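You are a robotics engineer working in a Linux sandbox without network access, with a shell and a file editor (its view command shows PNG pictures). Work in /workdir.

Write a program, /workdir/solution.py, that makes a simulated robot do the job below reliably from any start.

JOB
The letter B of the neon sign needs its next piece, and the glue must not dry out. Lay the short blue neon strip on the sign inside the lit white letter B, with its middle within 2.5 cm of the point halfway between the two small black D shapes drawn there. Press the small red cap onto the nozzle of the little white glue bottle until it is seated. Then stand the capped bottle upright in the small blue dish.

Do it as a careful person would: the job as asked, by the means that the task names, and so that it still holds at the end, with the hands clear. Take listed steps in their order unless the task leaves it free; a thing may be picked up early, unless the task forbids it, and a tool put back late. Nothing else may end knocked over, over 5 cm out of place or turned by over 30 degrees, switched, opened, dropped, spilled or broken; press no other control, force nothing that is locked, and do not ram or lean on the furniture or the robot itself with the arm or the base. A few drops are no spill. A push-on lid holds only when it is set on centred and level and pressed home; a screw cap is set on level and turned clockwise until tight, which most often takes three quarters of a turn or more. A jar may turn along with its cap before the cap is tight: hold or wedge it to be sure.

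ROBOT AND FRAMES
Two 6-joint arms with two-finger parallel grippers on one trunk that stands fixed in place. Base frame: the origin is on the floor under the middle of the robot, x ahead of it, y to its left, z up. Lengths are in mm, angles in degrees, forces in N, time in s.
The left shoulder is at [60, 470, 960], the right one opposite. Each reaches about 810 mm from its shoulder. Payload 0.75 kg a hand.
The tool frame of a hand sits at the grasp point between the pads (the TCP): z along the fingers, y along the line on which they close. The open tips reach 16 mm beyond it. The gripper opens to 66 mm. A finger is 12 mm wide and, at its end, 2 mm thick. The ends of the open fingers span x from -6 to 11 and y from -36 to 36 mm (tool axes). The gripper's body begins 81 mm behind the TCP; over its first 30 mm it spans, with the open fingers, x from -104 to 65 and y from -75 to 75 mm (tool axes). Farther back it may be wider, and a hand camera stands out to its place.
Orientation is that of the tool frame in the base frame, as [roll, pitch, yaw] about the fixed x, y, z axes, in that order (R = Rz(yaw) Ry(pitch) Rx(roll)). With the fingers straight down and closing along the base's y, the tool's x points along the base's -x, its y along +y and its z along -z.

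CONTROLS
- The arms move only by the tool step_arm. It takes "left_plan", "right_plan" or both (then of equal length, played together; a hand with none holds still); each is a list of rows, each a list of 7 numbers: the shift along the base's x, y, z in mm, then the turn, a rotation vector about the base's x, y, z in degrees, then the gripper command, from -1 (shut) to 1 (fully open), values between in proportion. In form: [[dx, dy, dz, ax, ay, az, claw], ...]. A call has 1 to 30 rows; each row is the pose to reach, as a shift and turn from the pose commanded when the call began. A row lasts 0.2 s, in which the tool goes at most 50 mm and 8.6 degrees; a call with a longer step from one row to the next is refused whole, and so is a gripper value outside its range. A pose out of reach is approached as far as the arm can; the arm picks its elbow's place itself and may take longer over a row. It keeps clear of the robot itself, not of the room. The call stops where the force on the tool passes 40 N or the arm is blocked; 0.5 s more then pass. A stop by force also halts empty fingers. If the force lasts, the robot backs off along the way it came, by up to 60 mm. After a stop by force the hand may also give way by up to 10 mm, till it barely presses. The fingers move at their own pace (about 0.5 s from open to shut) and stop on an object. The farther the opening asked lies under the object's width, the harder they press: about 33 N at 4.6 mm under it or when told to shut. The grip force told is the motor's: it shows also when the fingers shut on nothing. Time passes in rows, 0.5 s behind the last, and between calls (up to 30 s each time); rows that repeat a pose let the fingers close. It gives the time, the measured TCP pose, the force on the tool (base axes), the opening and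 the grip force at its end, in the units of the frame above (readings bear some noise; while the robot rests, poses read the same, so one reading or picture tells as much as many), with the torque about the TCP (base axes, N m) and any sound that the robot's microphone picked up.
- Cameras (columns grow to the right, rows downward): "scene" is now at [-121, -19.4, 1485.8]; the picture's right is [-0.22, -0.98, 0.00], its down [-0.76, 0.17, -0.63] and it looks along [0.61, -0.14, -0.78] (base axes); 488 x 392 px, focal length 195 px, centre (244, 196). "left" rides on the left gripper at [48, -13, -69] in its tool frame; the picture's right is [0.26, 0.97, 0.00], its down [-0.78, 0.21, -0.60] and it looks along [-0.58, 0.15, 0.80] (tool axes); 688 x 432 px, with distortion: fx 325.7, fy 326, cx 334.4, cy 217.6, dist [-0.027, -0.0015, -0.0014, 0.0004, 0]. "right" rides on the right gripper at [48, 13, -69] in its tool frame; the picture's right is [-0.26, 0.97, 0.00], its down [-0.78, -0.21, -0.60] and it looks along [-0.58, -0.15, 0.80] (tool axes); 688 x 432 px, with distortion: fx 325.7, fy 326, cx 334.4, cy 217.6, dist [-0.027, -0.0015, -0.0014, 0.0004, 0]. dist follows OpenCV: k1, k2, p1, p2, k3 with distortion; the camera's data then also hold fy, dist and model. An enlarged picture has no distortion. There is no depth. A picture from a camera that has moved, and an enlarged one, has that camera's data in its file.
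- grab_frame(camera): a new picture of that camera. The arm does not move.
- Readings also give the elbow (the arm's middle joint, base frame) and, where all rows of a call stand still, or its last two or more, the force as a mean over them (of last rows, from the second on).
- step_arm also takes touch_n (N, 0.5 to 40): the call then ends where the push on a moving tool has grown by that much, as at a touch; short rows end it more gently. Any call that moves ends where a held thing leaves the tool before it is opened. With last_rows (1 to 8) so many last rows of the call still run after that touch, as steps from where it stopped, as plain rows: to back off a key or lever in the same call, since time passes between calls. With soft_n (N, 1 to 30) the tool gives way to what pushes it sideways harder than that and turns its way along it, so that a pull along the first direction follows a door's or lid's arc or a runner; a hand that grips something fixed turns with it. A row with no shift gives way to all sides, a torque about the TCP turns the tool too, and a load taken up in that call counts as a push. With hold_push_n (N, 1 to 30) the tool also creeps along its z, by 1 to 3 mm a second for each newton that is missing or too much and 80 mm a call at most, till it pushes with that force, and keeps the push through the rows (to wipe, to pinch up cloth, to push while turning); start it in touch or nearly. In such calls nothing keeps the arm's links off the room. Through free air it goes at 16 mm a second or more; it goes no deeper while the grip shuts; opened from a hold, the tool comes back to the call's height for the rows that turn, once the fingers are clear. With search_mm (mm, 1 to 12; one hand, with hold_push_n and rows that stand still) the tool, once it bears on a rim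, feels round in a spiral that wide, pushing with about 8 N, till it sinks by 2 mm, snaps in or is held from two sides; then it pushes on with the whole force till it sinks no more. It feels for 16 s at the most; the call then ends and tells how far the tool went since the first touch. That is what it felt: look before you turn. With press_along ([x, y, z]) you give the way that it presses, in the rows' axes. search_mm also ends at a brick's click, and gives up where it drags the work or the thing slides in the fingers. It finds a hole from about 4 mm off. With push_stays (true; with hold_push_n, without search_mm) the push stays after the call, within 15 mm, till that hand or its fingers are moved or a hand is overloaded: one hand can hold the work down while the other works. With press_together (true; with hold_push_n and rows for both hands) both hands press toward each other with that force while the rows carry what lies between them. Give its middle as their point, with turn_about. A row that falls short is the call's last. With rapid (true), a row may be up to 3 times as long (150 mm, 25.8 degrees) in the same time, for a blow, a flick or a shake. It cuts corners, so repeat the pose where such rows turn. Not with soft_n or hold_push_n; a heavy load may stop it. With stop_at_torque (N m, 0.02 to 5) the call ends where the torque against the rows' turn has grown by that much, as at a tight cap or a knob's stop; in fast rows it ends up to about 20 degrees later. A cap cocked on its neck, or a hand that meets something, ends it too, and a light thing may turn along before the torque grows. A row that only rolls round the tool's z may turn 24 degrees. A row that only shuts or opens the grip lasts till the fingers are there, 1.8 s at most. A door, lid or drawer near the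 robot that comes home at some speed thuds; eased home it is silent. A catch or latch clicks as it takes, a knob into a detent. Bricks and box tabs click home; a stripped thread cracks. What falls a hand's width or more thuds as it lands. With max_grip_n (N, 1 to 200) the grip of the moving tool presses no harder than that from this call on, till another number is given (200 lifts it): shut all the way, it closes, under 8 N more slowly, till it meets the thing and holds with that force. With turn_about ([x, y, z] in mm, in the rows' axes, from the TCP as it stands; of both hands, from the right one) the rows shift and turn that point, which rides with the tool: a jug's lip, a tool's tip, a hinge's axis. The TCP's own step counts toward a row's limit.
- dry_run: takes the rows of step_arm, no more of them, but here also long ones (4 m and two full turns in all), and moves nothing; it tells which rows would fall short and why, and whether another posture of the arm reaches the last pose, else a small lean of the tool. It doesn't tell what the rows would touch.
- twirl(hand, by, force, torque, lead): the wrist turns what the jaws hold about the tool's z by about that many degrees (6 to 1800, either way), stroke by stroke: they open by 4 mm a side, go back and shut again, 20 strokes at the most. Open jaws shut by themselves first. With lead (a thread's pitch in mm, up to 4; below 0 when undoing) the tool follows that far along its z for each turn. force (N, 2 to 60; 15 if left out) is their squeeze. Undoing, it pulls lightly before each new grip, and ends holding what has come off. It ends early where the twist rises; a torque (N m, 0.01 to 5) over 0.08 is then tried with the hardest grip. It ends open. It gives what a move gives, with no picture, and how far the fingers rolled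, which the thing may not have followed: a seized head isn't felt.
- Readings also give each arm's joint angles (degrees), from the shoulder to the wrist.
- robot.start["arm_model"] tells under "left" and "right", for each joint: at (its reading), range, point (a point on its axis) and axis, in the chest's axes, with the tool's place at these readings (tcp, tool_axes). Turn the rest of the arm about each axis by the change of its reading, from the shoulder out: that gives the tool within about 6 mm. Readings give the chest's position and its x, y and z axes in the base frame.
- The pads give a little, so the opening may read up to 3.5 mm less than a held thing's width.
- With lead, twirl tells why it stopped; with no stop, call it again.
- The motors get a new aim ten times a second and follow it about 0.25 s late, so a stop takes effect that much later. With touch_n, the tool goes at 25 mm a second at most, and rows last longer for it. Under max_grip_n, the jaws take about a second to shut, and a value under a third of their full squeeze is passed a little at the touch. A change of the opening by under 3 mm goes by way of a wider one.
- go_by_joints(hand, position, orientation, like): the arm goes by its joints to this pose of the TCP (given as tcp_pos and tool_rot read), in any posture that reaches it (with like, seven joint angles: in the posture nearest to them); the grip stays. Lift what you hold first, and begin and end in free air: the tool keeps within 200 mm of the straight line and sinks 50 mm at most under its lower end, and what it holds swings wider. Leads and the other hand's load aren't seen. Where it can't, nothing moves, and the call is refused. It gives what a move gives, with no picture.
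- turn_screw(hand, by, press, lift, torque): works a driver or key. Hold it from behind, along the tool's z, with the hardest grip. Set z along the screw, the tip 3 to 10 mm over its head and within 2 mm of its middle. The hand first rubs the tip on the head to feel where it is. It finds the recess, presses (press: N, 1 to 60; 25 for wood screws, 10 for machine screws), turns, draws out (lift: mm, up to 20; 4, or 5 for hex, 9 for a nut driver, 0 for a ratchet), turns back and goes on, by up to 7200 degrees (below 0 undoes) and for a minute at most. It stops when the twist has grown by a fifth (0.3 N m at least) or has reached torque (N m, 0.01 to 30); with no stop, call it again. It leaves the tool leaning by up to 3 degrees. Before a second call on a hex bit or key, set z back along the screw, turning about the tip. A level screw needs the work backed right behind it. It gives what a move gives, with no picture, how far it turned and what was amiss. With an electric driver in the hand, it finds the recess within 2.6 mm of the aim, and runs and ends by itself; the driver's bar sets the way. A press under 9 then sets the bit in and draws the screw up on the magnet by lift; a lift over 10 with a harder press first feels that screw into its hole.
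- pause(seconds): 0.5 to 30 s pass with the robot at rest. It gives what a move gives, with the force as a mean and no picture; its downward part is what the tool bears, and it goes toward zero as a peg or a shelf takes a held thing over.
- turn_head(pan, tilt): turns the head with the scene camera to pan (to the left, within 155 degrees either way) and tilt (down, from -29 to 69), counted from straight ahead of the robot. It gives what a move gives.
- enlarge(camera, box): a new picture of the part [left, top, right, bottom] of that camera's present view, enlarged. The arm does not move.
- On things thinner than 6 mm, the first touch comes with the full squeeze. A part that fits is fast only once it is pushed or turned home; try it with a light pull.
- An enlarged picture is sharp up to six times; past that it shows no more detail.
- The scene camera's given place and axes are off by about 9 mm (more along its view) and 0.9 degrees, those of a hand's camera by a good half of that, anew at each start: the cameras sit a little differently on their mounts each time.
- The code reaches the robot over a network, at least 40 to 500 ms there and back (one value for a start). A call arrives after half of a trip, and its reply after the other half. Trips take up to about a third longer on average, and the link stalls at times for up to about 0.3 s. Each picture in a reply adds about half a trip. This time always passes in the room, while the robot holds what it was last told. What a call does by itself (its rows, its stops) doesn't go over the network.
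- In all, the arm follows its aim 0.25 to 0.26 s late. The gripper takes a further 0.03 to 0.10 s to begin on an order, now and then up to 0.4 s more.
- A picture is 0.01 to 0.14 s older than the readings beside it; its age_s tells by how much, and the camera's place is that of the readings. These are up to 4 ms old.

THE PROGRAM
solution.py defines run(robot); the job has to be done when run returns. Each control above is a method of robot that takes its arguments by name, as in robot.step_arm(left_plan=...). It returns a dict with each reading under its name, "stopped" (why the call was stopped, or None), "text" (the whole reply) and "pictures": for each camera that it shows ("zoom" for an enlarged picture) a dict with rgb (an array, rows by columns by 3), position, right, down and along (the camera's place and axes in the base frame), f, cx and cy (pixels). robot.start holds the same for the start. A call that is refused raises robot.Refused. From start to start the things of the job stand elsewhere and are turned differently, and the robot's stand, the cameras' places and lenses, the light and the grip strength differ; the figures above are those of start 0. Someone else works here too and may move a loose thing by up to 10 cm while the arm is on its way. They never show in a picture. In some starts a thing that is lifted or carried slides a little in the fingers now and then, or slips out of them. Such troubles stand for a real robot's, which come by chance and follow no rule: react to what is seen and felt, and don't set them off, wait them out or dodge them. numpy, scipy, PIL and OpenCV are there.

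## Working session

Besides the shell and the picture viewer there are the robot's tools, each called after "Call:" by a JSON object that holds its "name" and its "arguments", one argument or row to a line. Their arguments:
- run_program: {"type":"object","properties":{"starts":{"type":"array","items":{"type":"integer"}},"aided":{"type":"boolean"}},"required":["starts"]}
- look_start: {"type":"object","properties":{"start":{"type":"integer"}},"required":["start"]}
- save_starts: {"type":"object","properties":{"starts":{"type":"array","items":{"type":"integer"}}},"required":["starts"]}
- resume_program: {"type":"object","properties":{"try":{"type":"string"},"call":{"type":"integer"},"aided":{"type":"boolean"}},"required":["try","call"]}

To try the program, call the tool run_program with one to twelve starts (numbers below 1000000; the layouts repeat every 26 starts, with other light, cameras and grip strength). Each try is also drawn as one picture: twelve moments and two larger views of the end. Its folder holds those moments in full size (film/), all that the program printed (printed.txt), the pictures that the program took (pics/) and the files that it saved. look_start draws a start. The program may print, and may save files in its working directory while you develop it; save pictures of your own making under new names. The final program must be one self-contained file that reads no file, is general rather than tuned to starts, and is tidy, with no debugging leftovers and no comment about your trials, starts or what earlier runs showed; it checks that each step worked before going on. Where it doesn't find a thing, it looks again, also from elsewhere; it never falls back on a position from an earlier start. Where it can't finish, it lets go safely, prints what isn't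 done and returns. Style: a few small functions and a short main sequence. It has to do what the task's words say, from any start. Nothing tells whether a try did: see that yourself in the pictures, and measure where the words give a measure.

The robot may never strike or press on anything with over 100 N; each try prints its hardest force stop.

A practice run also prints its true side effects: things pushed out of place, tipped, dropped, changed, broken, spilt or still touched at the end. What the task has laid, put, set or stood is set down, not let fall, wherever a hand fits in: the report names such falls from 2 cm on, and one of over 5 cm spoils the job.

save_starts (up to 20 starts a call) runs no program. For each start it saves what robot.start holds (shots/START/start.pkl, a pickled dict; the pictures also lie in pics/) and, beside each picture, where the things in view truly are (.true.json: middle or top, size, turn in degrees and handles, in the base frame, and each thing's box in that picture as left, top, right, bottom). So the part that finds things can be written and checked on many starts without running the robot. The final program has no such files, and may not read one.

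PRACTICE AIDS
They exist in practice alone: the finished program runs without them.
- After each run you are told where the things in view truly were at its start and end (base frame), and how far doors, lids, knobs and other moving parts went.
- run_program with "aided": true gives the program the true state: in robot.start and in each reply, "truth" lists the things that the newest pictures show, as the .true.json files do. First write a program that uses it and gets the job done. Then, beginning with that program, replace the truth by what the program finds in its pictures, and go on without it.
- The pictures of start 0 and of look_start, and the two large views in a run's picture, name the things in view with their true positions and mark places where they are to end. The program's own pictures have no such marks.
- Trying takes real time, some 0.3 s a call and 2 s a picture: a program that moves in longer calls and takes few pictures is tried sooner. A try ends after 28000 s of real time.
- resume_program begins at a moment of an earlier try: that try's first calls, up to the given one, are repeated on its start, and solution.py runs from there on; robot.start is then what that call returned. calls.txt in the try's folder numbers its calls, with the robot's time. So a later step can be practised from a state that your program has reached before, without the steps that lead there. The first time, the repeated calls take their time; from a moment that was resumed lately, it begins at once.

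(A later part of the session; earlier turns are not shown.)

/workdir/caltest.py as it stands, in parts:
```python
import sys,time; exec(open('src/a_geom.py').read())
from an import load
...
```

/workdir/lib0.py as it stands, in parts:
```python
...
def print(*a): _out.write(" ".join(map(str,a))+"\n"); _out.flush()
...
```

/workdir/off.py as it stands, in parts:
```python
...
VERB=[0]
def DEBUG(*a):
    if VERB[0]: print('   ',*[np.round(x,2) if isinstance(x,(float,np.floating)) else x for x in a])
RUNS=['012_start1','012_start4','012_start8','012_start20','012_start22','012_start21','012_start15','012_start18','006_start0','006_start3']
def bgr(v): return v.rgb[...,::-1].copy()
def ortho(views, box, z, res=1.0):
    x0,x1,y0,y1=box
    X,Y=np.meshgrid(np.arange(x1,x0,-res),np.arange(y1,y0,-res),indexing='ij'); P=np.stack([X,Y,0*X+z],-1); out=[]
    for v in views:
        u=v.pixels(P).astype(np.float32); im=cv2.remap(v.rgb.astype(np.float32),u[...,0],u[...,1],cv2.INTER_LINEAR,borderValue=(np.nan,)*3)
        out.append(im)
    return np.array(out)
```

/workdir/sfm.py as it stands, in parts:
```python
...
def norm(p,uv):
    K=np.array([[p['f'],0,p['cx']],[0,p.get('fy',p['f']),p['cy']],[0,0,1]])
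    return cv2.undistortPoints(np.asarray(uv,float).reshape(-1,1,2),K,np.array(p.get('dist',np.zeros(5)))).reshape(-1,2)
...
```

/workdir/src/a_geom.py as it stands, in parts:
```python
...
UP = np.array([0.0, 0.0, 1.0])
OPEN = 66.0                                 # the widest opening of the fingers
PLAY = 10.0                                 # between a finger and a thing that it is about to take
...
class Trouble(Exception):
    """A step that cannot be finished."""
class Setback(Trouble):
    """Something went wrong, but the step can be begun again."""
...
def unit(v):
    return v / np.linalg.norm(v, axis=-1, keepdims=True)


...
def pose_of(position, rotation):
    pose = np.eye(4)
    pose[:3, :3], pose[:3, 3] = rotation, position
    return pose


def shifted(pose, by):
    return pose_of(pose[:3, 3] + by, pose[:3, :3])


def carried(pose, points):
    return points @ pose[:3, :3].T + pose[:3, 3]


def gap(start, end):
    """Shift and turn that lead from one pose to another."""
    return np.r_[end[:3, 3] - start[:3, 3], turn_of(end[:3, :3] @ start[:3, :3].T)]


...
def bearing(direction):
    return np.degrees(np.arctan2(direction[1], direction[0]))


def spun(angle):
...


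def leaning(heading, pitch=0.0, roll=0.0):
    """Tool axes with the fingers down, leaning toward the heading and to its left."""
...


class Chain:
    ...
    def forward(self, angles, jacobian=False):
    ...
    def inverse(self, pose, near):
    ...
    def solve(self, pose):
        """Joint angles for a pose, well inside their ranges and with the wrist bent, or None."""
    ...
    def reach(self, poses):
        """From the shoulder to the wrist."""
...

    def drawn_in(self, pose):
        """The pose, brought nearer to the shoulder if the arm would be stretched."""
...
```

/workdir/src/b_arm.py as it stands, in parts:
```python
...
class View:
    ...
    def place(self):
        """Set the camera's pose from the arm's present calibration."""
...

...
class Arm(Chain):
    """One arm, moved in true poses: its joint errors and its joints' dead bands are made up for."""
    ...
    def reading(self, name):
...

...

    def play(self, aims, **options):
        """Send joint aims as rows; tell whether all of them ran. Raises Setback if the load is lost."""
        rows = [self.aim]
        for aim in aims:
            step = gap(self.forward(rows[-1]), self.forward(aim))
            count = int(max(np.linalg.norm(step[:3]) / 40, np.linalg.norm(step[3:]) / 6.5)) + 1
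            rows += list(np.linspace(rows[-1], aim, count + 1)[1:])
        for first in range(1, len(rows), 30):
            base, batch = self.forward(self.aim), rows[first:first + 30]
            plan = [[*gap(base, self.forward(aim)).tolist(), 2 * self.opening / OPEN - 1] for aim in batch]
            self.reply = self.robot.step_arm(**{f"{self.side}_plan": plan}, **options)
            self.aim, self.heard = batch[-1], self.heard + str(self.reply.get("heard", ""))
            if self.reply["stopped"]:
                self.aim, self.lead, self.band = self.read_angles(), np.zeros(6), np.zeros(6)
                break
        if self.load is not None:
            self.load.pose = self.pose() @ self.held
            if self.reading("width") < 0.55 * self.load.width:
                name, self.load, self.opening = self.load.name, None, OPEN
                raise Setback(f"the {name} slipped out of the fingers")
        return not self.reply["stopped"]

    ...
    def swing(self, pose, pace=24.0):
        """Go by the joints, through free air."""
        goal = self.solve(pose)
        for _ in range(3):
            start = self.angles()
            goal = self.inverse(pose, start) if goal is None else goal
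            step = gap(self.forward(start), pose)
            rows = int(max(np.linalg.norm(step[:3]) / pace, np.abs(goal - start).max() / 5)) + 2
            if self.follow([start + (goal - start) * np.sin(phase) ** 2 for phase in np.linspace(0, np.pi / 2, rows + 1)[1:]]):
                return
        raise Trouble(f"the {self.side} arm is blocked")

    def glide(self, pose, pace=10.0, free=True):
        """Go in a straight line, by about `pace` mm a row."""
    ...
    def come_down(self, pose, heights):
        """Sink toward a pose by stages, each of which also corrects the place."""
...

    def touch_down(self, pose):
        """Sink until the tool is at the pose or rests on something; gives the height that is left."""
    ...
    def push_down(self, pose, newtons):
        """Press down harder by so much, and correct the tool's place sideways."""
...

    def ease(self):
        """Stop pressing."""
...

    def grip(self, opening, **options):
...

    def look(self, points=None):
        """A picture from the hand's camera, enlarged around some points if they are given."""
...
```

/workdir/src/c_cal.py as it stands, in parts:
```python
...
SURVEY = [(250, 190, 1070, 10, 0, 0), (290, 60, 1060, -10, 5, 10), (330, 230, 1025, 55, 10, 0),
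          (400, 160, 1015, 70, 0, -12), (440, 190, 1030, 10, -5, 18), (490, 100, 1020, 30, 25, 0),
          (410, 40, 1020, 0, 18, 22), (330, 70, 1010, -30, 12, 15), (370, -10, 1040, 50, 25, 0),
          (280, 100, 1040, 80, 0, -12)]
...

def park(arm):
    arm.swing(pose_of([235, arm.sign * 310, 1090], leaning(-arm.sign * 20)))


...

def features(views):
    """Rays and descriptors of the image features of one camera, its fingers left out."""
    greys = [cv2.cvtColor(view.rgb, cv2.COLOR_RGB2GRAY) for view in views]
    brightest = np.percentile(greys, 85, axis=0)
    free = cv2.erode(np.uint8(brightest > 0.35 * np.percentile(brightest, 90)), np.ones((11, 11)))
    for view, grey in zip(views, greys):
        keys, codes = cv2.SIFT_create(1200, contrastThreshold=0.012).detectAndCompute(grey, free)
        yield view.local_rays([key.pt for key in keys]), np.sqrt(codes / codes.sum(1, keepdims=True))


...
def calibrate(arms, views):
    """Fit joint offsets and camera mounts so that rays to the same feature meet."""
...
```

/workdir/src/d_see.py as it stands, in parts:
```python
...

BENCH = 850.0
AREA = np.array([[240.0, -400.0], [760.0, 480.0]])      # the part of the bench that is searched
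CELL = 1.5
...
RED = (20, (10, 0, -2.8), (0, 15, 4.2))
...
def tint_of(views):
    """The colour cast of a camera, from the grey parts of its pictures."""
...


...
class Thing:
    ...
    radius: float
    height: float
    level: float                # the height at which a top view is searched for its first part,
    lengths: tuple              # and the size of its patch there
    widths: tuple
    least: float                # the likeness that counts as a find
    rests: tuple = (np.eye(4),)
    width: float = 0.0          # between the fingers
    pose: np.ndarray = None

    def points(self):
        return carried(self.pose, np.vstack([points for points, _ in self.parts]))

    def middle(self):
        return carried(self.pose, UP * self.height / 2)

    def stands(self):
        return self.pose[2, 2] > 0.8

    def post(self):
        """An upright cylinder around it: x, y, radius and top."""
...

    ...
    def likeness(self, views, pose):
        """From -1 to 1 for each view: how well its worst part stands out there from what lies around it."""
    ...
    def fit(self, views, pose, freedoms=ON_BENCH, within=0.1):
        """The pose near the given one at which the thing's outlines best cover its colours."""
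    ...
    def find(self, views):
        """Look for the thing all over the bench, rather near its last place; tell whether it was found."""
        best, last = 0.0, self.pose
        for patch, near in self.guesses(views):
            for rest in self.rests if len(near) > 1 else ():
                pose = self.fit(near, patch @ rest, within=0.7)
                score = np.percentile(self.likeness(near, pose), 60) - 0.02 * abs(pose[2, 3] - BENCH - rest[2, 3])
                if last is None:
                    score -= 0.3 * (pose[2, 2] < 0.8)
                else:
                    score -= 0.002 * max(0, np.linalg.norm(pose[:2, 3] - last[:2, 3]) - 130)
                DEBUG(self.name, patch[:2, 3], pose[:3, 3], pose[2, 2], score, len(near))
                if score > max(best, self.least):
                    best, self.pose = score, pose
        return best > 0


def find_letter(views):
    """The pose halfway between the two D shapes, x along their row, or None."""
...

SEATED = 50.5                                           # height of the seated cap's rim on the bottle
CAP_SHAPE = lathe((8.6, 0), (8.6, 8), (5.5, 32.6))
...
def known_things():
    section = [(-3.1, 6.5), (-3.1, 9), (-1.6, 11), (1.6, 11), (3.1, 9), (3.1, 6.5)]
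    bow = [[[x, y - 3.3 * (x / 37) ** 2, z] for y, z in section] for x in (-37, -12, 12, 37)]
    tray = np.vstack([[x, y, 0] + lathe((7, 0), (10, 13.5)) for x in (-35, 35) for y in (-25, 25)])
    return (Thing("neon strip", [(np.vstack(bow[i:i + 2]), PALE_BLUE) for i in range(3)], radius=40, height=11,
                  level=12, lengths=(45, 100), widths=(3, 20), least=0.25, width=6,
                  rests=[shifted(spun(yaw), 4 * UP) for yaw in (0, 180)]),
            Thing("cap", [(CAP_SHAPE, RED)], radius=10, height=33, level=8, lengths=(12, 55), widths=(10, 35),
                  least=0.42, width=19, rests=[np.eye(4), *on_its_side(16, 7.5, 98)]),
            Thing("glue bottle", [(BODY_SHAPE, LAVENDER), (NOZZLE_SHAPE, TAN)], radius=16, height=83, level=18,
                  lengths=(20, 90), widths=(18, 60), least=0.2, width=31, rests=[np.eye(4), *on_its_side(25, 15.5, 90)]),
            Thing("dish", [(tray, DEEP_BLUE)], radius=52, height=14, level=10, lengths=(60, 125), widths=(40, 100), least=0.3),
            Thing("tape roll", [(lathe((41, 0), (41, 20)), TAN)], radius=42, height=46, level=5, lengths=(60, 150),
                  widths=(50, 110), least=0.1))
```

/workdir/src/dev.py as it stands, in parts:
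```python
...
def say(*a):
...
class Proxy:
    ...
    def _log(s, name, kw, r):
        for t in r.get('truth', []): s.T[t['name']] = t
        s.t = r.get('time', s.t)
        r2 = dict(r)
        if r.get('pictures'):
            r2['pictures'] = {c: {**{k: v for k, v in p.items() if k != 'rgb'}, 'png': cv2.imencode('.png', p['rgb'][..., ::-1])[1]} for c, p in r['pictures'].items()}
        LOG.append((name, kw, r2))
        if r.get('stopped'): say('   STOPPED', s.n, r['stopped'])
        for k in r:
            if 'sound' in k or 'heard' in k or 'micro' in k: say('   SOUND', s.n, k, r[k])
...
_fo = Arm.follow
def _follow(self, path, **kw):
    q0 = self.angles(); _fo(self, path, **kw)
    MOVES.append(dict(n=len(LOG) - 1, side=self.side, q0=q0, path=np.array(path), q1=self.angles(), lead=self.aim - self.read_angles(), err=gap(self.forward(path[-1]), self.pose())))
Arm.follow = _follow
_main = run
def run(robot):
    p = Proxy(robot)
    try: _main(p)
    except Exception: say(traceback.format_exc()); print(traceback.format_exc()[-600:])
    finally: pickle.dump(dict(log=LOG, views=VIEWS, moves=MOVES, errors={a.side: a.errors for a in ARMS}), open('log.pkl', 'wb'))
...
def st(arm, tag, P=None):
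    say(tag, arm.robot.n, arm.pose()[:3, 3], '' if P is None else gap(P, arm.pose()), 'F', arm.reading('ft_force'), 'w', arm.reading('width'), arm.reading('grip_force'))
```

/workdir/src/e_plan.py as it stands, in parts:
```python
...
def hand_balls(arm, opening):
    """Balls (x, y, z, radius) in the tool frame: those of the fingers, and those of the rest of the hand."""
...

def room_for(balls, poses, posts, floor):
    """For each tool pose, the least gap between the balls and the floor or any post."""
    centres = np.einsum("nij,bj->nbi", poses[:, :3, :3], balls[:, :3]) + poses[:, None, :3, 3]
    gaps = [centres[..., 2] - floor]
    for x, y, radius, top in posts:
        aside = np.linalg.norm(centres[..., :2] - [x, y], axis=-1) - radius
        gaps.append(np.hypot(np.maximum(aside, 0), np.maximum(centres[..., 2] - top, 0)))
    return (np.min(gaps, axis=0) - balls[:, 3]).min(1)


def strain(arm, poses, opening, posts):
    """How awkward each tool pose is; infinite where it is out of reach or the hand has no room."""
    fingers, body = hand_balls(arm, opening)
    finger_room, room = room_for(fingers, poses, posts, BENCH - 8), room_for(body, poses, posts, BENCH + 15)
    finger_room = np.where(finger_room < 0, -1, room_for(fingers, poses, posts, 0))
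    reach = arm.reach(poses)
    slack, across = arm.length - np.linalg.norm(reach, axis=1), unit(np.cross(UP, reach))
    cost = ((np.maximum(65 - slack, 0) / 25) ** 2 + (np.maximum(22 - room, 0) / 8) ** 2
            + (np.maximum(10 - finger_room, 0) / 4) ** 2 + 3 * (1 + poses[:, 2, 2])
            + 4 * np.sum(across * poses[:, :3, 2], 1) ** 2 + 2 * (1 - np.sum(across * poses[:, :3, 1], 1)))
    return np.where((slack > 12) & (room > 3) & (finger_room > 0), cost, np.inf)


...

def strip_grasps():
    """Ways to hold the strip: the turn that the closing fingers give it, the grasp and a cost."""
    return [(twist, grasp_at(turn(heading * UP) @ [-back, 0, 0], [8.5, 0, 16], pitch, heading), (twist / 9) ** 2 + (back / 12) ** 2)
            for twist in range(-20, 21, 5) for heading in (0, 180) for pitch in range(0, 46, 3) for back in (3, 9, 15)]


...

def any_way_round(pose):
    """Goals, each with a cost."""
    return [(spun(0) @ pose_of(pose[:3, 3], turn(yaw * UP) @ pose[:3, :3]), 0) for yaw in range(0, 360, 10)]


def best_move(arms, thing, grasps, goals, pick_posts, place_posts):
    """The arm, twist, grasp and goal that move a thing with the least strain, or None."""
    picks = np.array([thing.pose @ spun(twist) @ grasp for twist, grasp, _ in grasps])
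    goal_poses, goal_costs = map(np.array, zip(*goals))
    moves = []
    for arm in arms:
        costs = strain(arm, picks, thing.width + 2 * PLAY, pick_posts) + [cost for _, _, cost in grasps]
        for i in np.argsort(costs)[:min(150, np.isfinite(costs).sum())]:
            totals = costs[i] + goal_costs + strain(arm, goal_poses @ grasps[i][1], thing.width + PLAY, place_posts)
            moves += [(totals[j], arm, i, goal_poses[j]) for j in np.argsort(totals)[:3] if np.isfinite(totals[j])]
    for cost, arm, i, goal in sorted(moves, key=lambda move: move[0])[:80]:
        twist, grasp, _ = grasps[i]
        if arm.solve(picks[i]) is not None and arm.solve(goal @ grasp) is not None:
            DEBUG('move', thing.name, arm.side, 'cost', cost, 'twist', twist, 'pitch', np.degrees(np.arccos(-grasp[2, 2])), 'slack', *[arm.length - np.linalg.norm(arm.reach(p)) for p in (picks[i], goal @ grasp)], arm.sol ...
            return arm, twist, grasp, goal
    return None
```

```bash
cd /workdir; python3 - <<'E'
s=open('src/e_plan.py').read()
s=s.replace("""    cost = ((np.maximum(65 - slack, 0) / 25) ** 2 + (np.maximum(22 - room, 0) / 8) ** 2
            + (np.maximum(10 - finger_room, 0) / 4) ** 2 + 3 * (1 + poses[:, 2, 2])
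            + 4""","""    wants = ((slack, 65, 25), (slack, 35, 8), (room, 17, 6), (finger_room, 10, 4))
    cost = (sum((np.maximum(wanted - have, 0) / scale) ** 2 for have, wanted, scale in wants) + 3 * (1 + poses[:, 2, 2])
            + 4""")
old=s[s.index("def any_way_round"):]
new='''def any_way_round(pose):
    """Goals for a round thing, each with its cost."""
    return [(pose @ spun(yaw), 0) for yaw in range(0, 360, 10)]


def best_goal(arm, thing, grasp, goals, posts):
    """The cost and the pose of the goal at which a grasp is the least strain."""
    poses, costs = map(np.array, zip(*goals))
    costs = costs + strain(arm, poses @ grasp, thing.width + PLAY, posts)
    return costs.min(), poses[costs.argmin()]


def best_grasp(arms, thing, goals, pick_posts, place_posts):
    """The arm, twist and grasp that move a thing to one of its goals with the least strain, or None."""
    grasps, moves = thing.grasps(thing), []
    picks = np.array([thing.pose @ spun(twist) @ grasp for twist, grasp, _ in grasps])
    for arm in arms:
        costs = strain(arm, picks, thing.width + 2 * PLAY, pick_posts) + [cost for _, _, cost in grasps]
        for i in np.argsort(costs)[:min(200, np.isfinite(costs).sum())]:
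            cost, goal = best_goal(arm, thing, grasps[i][1], goals, place_posts)
            moves.append((costs[i] + cost, arm, i, goal))
    for cost, arm, i, goal in sorted(moves, key=lambda move: move[0]):
        twist, grasp, _ = grasps[i]
        if np.isfinite(cost) and arm.solve(picks[i]) is not None and arm.solve(goal @ grasp) is not None:
            DEBUG('move', thing.name, arm.side, 'cost', cost, 'twist', twist, 'pitch', np.degrees(np.arccos(-grasp[2, 2])), 'slack', *[arm.length - np.linalg.norm(arm.reach(p)) for p in (picks[i], goal @ grasp)], arm.solve(picks[i]).round(), arm.solve(goal @ grasp).round())
            return arm, twist, grasp
    return None


def viewpoint(arm, point, side, distance, posts):
    """A tool pose from which the camera sees a point past the fingers and what they hold."""
    heading = bearing(point - arm.shoulder)
    aim, swing = ([-12, 0, 0], 15) if arm.load is None else ([5, side * 70, 0], 0)
    choices = [(leaning(heading + side * swing, pitch, side * swing), distance + more, more / 20 + abs(pitch - 25) / 8)
               for pitch in range(10, 51, 5) for more in (0, 20, 40, 70, 110)]
    poses = np.array([pose_of(point - axes @ (aim + away * UP), axes) for axes, away, _ in choices])
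    cramped = room_for(all_balls(arm), poses, posts, BENCH + 15) < 25
    costs = strain(arm, poses, OPEN, posts) + [cost for _, _, cost in choices] + 50 * cramped
    return poses[costs.argmin()] if np.isfinite(costs.min()) else arm.drawn_in(shifted(poses[-6], 30 * UP))
'''
s=s.replace(old,new)
s=s.replace('''def room_for(''','''def all_balls(arm):
    """The hand's balls, and points of what it holds."""
    load = [] if arm.load is None else [np.insert(carried(arm.held, arm.load.shape()[::3]), 3, 2, axis=1)]
    return np.vstack([*hand_balls(arm, arm.opening), *load])


def room_for(''')
s=s.replace("def strip_grasps():","def strip_grasps(strip):")
# move known_things behind the planner
d=open('src/d_see.py').read()
tail=d[d.index("SEATED = 50.5"):]; d=d.replace(tail,'').rstrip()+'\n'
d=d.replace('''    def points(self):
        return carried(self.pose, np.vstack([points for points, _ in self.parts]))
''','''    def shape(self):
        return np.vstack([points for points, _ in self.parts])

    def points(self):
        return carried(self.pose, self.shape())
''')
d=d.replace('''    pose: np.ndarray = None
''','''    squeeze: float = 0.0        # N
    grasps: object = None       # gives the ways to hold it
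    pose: np.ndarray = None     # where it was last seen or felt
    lost: bool = True           # whether it has to be searched for
    views: tuple = ()           # the close views that its pose comes from
''')
d=d.replace("best, self.pose = score, pose","best, self.pose, self.lost = score, pose, False")
open('src/d_see.py','w').write(d)
tail=tail.replace("least=0.25, width=6,","least=0.25, width=6, squeeze=15, grasps=strip_grasps,").replace("least=0.42, width=19,","least=0.42, width=19, squeeze=22, grasps=cap_grasps,").replace("least=0.2, width=31, ","least=0.2, width=31, squeeze=18, grasps=bottle_grasps,\n                  ")
open('src/e_plan.py','w').write(s+"\n\n# ---------------------------------------------------------------- the things of the job\n\n"+tail)
s=open('src/b_arm.py').read()
s=s.replace('''                name, self.load, self.opening = self.load.name, None, OPEN
                raise Setback(f"the {name} slipped out of the fingers")''','''                thing, self.load = self.load, None
                thing.pose, thing.lost = pose_of([*thing.middle()[:2], BENCH], np.eye(3)), True
                raise Setback(f"the {thing.name} slipped out of the fingers")''')
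s=s.replace('''        goal = self.solve(pose)
        for _ in range(3):
            start = self.angles()
            goal = self.inverse(pose, start) if goal is None else goal
''','''        goal = self.joints_for(pose)
        for _ in range(3):
            start = self.angles()
''')
s=s.replace('''    def play(self''','''    def joints_for(self, pose):
        angles = self.solve(pose)
        return self.inverse(pose, self.angles()) if angles is None else angles

    def play(self''')
open('src/b_arm.py','w').write(s)
d=open('src/d_see.py').read()
d=d.replace("BENCH = 850.0\n","")
open('src/d_see.py','w').write(d)
s=open('src/a_geom.py').read()
s=s.replace("OPEN = 66.0","BENCH = 850.0                               # its height, roughly; things are measured where they are\nOPEN = 66.0")
open('src/a_geom.py','w').write(s)
s=open('src/c_cal.py').read()
old=s[s.index("def park"):s.index("def features")]
new='''def rest_pose(arm):
    return pose_of([235, arm.sign * 310, 1090], leaning(-arm.sign * 20))


def survey_poses(arm):
    return [pose_of([x, arm.sign * y, z], leaning(-arm.sign * heading, pitch, -arm.sign * roll))
            for x, y, z, heading, pitch, roll in SURVEY]


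'''
s=s.replace(old,new)
open('src/c_cal.py','w').write(s)
E
cat > src/f_shop.py <<'E'


# ---------------------------------------------------------------- handling

class Shop:
    """The two arms and what is known of the things on the bench."""

    def __init__(self, robot):
        self.arms = [Arm(robot, side) for side in ("left", "right")]
        self.strip, self.cap, self.bottle, self.dish, self.tape = self.things = known_things()
        self.things = list(self.things)
        self.letter = None
        self.busy = None            # the arm that is over the bench
        self.origin = None          # where its load was taken from

    def posts(self, *apart):
        apart += tuple(arm.load for arm in self.arms)
        return [thing.post() for thing in self.things if not thing.lost and thing not in apart]

    def travel(self, arm, goal):
        """Go to a pose in free air, over whatever is in the way."""
        if self.busy is not arm:
            self.park()
        self.busy, start = arm, arm.pose()
        for level in BENCH + np.arange(40, 250, 15):
            first, last = (arm.drawn_in(shifted(end, max(0, level - end[2, 3]) * UP)) for end in (start, goal))
            path = [arm.forward(angles) for angles in np.linspace(arm.joints_for(first), arm.joints_for(last), 20)]
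            if room_for(all_balls(arm), np.array(path), self.posts(), BENCH + 15).min() > 12:
                break
        if first[2, 3] > start[2, 3] + 3:
            arm.glide(first)
        arm.swing(last, pace=24 if arm.load is None else 10)
        if last[2, 3] > goal[2, 3] + 3:
            arm.glide(arm.drawn_in(goal))

    def park(self):
        if self.busy is not None:
            self.travel(self.busy, rest_pose(self.busy))
            self.busy = None

    def survey(self):
        """Pictures of the whole bench, from both hands."""
        views = []
        for arm in self.arms:
            for pose in survey_poses(arm):
                self.travel(arm, pose)
                views.append(arm.look())
        return views

    def get_ready(self):
        """Calibrate the arms and find everything."""
        for arm in self.arms:
            arm.swing(rest_pose(arm))
        views = self.survey()
        calibrate(self.arms, views)
        for arm in self.arms:
            arm.tint = tint_of([view for view in views if view.arm is arm])
        for thing in self.things:
            thing.find(views)
        self.letter = find_letter(views)
        DEBUG('found', [(t.name, None if t.pose is None else t.pose[:3, 3]) for t in self.things], self.letter[:3, 3])

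    def search(self, thing):
        """Find a thing again: around its last place, then all over the bench."""
        thing.lost, views = True, []
        if thing.pose is not None:
            middle = thing.middle()
            arm = self.busy or min(self.arms, key=lambda arm: np.linalg.norm(arm.shoulder - middle))
            for nearer, side in ((0, -1), (0, 1), (90, 1), (90, -1)):
                point = middle - nearer * unit((middle - arm.shoulder) * [1, 1, 0])
                self.travel(arm, viewpoint(arm, point, side, 170, self.posts()))
                views.append(arm.look())
        if not (views and thing.find(views) or thing.find(views + self.survey())):
            raise Trouble(f"the {thing.name} cannot be found")

    def measure(self, thing, arm):
        """Look closely at a thing from two sides; tell whether it is there."""
        views = []
        for side in (-1, 1):
            self.travel(arm, viewpoint(arm, thing.middle(), side, 65 + max(thing.radius, thing.height / 2), self.posts()))
            views.append(arm.look(thing.points()))
        pose = thing.fit(views, thing.pose)
        DEBUG('measure', thing.name, arm.side, pose[:3, 3], 'shift', gap(thing.pose, pose), thing.likeness(views, pose), TRUE(thing, pose))
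        if thing.likeness(views, pose).mean() < thing.least:
            return False
        thing.pose, thing.views = pose, views
        return True

    def locate(self, thing, arm):
        """Measure a thing, or search for it and begin the step again if it has gone elsewhere."""
        if not self.measure(thing, arm):
            self.search(thing)
            raise Setback(f"the {thing.name} does not stay where it was seen")

    def confirm(self, thing, arm):
        """A last look from where the hand is; tell whether the thing is still in place."""
        view = arm.look(thing.points())
        pose = thing.fit([view], thing.pose, np.eye(6)[:2])
        DEBUG('confirm', thing.name, 'shift', gap(thing.pose, pose)[:2], thing.likeness([view], pose), TRUE(thing, pose))
        if thing.likeness([view], pose)[0] < thing.least / 2 or np.linalg.norm(gap(thing.pose, pose)) > 3 + thing.radius / 10:
            return False
        thing.pose = thing.fit([*thing.views, view], thing.pose)
        return True

    def take(self, thing, goals, target=None):
        """Pick a thing up so that it can reach one of the goals, which may depend on a target thing."""
        concerned = [each for each in (target, thing) if each is not None]
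        for each in concerned:
            if each.lost:
                self.search(each)
        arm, _, _ = self.choose(self.arms, thing, goals, target)
        for each in concerned:
            self.locate(each, arm)
        _, twist, grasp = self.choose([arm], thing, goals, target)
        arm.opening = thing.width + 2 * PLAY
        self.travel(arm, shifted(thing.pose @ spun(twist) @ grasp, (20 + thing.height / 2) * UP))
        heading = thing.pose[:3, :3]
        if not self.confirm(thing, arm):
            raise Setback(f"the {thing.name} does not stay where it was seen")
        if thing is not self.strip and thing.stands():
            thing.pose = pose_of(thing.pose[:3, 3], heading)
        self.origin = thing.pose @ spun(twist)
        arm.come_down(self.origin @ grasp, (15, 6))
        left = arm.touch_down(self.origin @ grasp)
        DEBUG('down', gap(self.origin @ grasp, arm.pose()))
        if left > 8:
            raise Setback(f"the fingers are stopped above the {thing.name}")
        arm.grip(0, max_grip_n=thing.squeeze)
        DEBUG('gripped', gap(self.origin @ grasp, arm.pose()), arm.reading('width'), arm.reading('grip_force'))
        if not -3.5 < arm.reading("width") - thing.width < 6:
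            arm.grip(thing.width + 2 * PLAY)
            raise Setback(f"the fingers missed the {thing.name}")
        arm.load, arm.held = thing, np.linalg.inv(arm.pose()) @ self.origin
        arm.held[1, 3] -= carried(arm.held, grasp[:3, 3])[1]
        return arm

    def choose(self, arms, thing, goals, target):
        under = [each for each in self.things if each is target and not each.lost
                 and np.linalg.norm(each.middle()[:2] - thing.middle()[:2]) < each.radius]
        move = best_grasp(arms, thing, goals(), self.posts(thing, *under), self.posts(thing, target))
        if move is None:
            raise Trouble(f"there is no way to move the {thing.name}")
        return move

    def feel_load(self, arm):
        """See whether the load has slid in the fingers."""
        thing, view = arm.load, arm.look(arm.load.points())
        axes = view.tool[:3, :3]
        slides = np.array([[*axes[:, 0], 0, 0, 0], [*axes[:, 2], 0, 0, 0], [0, 0, 0, *axes[:, 1] * 2]])
        before = view.tool @ arm.held
        after = thing.fit([view], before, slides)
        DEBUG('in hand', thing.name, gap(arm.held, np.linalg.inv(view.tool) @ after), thing.likeness([view], before), thing.likeness([view], after), TRUE(thing, before), TRUE(thing, after))
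        if thing.likeness([view], after)[0] > max(thing.least, thing.likeness([view], before)[0] + 0.15):
            arm.held = np.linalg.inv(view.tool) @ after

    def bring_over(self, arm, goals, height, target=None):
        """Carry the load to some height over a goal; gives the tool pose that puts it on the goal."""
        def tool_pose():
            grasp = np.linalg.inv(arm.held)
            cost, goal = best_goal(arm, arm.load, grasp, goals(), self.posts(target))
            if not np.isfinite(cost):
                raise Setback(f"the {arm.load.name} cannot be brought to its place")
            return goal @ grasp

        for _ in range(3):
            self.travel(arm, shifted(tool_pose(), height * UP))
            if target is None or self.confirm(target, arm):
                self.feel_load(arm)
                return tool_pose()
            if not self.measure(target, arm):
                self.search(target)
                self.locate(target, arm)
        raise Setback(f"the {target.name} does not stay where it was seen")

    def release(self, arm):
        thing, arm.load = arm.load, None
        arm.ease()
        arm.grip(thing.width + 1.6 * PLAY)
        arm.glide(shifted(arm.pose(), min(25, thing.height) * UP), pace=5)

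    def put_down(self, arm, pose):
        arm.come_down(pose, (15, 6))
        left = arm.touch_down(pose)
        DEBUG('set', gap(pose, arm.pose()))
        self.release(arm)

    def let_go(self):
        """Put back what is held."""
        for arm in self.arms:
            if arm.load is not None:
                pose = self.origin @ np.linalg.inv(arm.held)
                self.travel(arm, shifted(pose, 30 * UP))
                self.put_down(arm, pose)
E
cat > src/g_job.py <<'E'


# ---------------------------------------------------------------- the job

def lay_strip(shop):
    strip, letter = shop.strip, shop.letter

    def goals():
        return [(letter @ spun(yaw), 6 * np.sin(np.radians(yaw)) ** 2) for yaw in range(0, 360, 5)]

    arm = shop.take(strip, goals)
    shop.put_down(arm, shop.bring_over(arm, goals, 25))
    shop.locate(strip, arm)
    miss = strip.pose[:3, 3] - letter[:3, 3]
    DEBUG('strip miss', miss)
    if np.linalg.norm(miss[:2]) > 15 or miss[2] > 8:
        raise Setback("the strip does not lie in its place")


def press_home(arm, pose):
    """Lower the cap over the nozzle and press until it snaps; gives its height over the seat."""
    arm.come_down(pose, (41, 34, 27, 19, 12, 6))
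    DEBUG('on nozzle', gap(pose, arm.pose()))
    arm.heard = ""
    arm.glide(pose, pace=2, free=False)
    for _ in range(7):
        DEBUG('press', gap(pose, arm.pose()), arm.reading('ft_force'), arm.heard)
        if "snap" in arm.heard or arm.pose()[2, 3] < pose[2, 3] - 6 or not arm.push_down(pose, 3):
            break
    return arm.pose()[2, 3] - pose[2, 3]


def cap_bottle(shop):
    cap, bottle = shop.cap, shop.bottle

    def goals():
        return any_way_round(shifted(bottle.pose, SEATED * UP))

    arm = shop.take(cap, goals, bottle)
    height = press_home(arm, shop.bring_over(arm, goals, 52, bottle))
    snapped = "snap" in arm.heard
    if not snapped and not -6 < height < 10:
        arm.ease()
        raise Setback("the cap missed the nozzle")
    shop.release(arm)
    shop.locate(cap, arm)
    miss = cap.pose[:3, 3] - bottle.pose[:3, 3] - SEATED * UP
    DEBUG('cap miss', miss, snapped)
    if np.linalg.norm(miss[:2]) > 12 or abs(miss[2]) > (5 if snapped else 2):
        raise Setback("the cap is not seated")
    shop.things.remove(cap)
    bottle.parts[1] = (CAP_SHAPE + SEATED * UP, RED)
    bottle.pose = shifted(bottle.pose, miss * [1, 1, 0])


def stand_bottle(shop):
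    bottle, dish = shop.bottle, shop.dish
    if shop.cap in shop.things:
        raise Trouble("the bottle has no cap on")

    def goals():
        return any_way_round(pose_of(dish.pose[:3, 3] + 4 * UP, np.eye(3)))

    arm = shop.take(bottle, goals, dish)
    shop.put_down(arm, shop.bring_over(arm, goals, 32, dish))
    shop.locate(bottle, arm)
    miss = carried(np.linalg.inv(dish.pose), bottle.pose[:3, 3])
    DEBUG('bottle miss', miss)
    if not bottle.stands() or np.any(np.abs(miss) > [20, 12, 10]):
        raise Setback("the bottle does not stand in the dish")


def persist(step, shop):
    for tries_left in range(7, -1, -1):
        try:
            shop.let_go()
            return step(shop)
        except Setback as setback:
            DEBUG('SETBACK', setback)
            if not tries_left:
                raise


def run(robot):
    shop = Shop(robot)
    shop.get_ready()
    for step in (lay_strip, cap_bottle, stand_bottle):
        try:
            persist(step, shop)
        except Trouble as trouble:
            DEBUG('TROUBLE', trouble)
            print(f"Not done: {step.__name__.replace('_', ' ')}: {trouble}")
    shop.let_go()
    shop.park()
E
python3 - <<'E'
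s=open('/workdir/src/dev.py').read()
s=s.replace("def _follow(self, path, **kw):\n    q0 = self.angles(); _fo(self, path, **kw)","def _follow(self, path, free=True):\n    q0 = self.angles(); res = _fo(self, path, free)")
s=s.replace("self.pose())))\nArm.follow","self.pose())))\n    return res\nArm.follow")
s=s.replace("    p = Proxy(robot)\n","    global PROXY\n    p = PROXY = Proxy(robot)\n")
s=s.replace("if r.get('stopped'): say(","for k in ('left', 'right'):\n            if k + '_plan' in kw and np.linalg.norm(r[k + '_ft_force']) > 33: say('   FORCE', s.n, r[k + '_ft_force'])\n        if r.get('stopped'): say(")
s+='''def DEBUG(*a):
    if a[0] in ('D',) or a[0] in NAMES and a[4] < 0: return
    say(f'{PROXY.n:3d} {PROXY.t:4.0f}s', *a)
NAMES = {'neon strip': 'blue neon piece', 'cap': 'glue cap', 'glue bottle': 'glue bottle', 'dish': 'dish for end caps', 'tape roll': 'nearly used up roll of clear tape'}
def TRUE(thing, pose):
    t = PROXY.T.get(NAMES[thing.name])
    if t is None: return ''
    c = np.array(t.get('centre') or t['top']); h = {'neon strip': 6, 'cap': 16.3, 'glue bottle': 40, 'dish': 4}[thing.name]
    return f"vs true {np.round(carried(pose, UP * h) - c, 1)} tilt {t.get('tilt')}/{np.degrees(np.arccos(min(1, pose[2, 2]))):.0f}"
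'''
open('/workdir/src/dev.py','w').write(s)
E
cat > dev.sh <<'E'
#!/bin/bash
cd /workdir; ./mk.sh a_geom.py b_arm.py c_cal.py d_see.py e_plan.py f_shop.py g_job.py "$@" dev.py
E
chmod +x dev.sh; ./dev.sh; python3 -m pyflakes solution.py 2>/dev/null | head
```

```text
(no output)
```

Call:
{"name": "run_program", "arguments": {
  "starts": [0],
  "aided": true
}}

```text
start 0: the program ran to its end; ended at 788 s after 351 calls; force stops 0; side effects: none; picture: runs/013_start0/film.png
truly, at the start (base frame, mm): blue neon piece middle [578.0, -20.0, 860.0], turned 0.0 degrees; neon sign middle [578.0, -426.0, 857.0], turned -90.0 degrees; glue bottle middle [432.0, 52.0, 890.0], turned 13.0 degrees; dish for end caps top [388.0, 183.0, 854.0], turned 82.0 degrees; glue cap middle [380.0, -60.0, 866.0], turned -90.0 degrees; silicone end cap middle [350.0, -393.0, 857.0], turned -120.0 degrees; nearly used up roll of clear tape middle [572.0, 78.0, 873.0], turned -90.0 degrees; short jack lead middle [579.0, 166.0, 852.0]; iron cord middle [617.0, 140.0, 888.0]; yellow and black pliers middle [622.0, -171.0, 859.0], turned -67.0 degrees; power jack with screw terminals middle [612.0, 171.0, 856.0], turned 160.0 degrees; tube of solder wire middle [500.0, 370.0, 857.0], turned -4.0 degrees; moving handle of the yellow and black pliers middle [637.0, -158.0, 859.0], turned to -0.0 degrees (shut 0.0, open 32.0)
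truly, at the end (base frame, mm): neon sign middle [578.0, -426.0, 857.0], turned -90.0 degrees; glue bottle middle [382.0, 187.0, 894.0], turned 25.0 degrees; dish for end caps top [388.0, 183.0, 854.0], turned 82.0 degrees; glue cap middle [382.0, 187.0, 921.0], turned -61.0 degrees; silicone end cap middle [350.0, -393.0, 857.0], turned -120.0 degrees; grinding wheel middle [373.0, 545.0, 915.0], turned to 0.0 degrees (shut 0.0, open 360.0); neon flex end middle [360.0, -526.0, 865.0]; tube of solder wire middle [500.0, 370.0, 857.0], turned -4.0 degrees; longer bendable neon piece middle [534.0, -382.0, 860.0], turned -96.0 degrees; segment middle [533.0, -394.0, 860.0], turned to 0.0 degrees (shut -60.0, open 60.0); segment middle [532.0, -404.0, 860.0], turned to 0.0 degrees (shut -60.0, open 60.0); segment middle [531.0, -415.0, 860.0], turned to 0.0 degrees (shut -60.0, open 60.0); short jack lead middle [579.0, 166.0, 852.0]
truly, parts that move: moving handle of the yellow and black pliers turns from 0 (shut) to 32 (open) degrees: -0 at the start, -0 to -0 on the way, -0 at the end; grinding wheel turns from 0 (shut) to 360 (open) degrees: 0 at the start, 0 to 0 on the way, 0 at the end; moving handle of the orange side pliers turns from 0 (shut) to 32 (open) degrees: 0 at the start, 0 to 0 on the way, 0 at the end; soldering station switch turns from -12 (shut) to 12 (open) degrees: 12 at the start, 12 to 12 on the way, 12 at the end; segment turns from -60 (shut) to 60 (open) degrees: 0 at the start, 0 to 0 on the way, 0 at the end; temperature dial turns from 0 (shut) to 270 (open) degrees: 180 at the start, 180 to 180 on the way, 180 at the end; segment turns from -60 (shut) to 60 (open) degrees: 0 at the start, 0 to 0 on the way, 0 at the end; segment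 turns from -60 (shut) to 60 (open) degrees: 0 at the start, 0 to 0 on the way, 0 at the end
Not done: lay strip: the neon strip does not stay where it was seen
```

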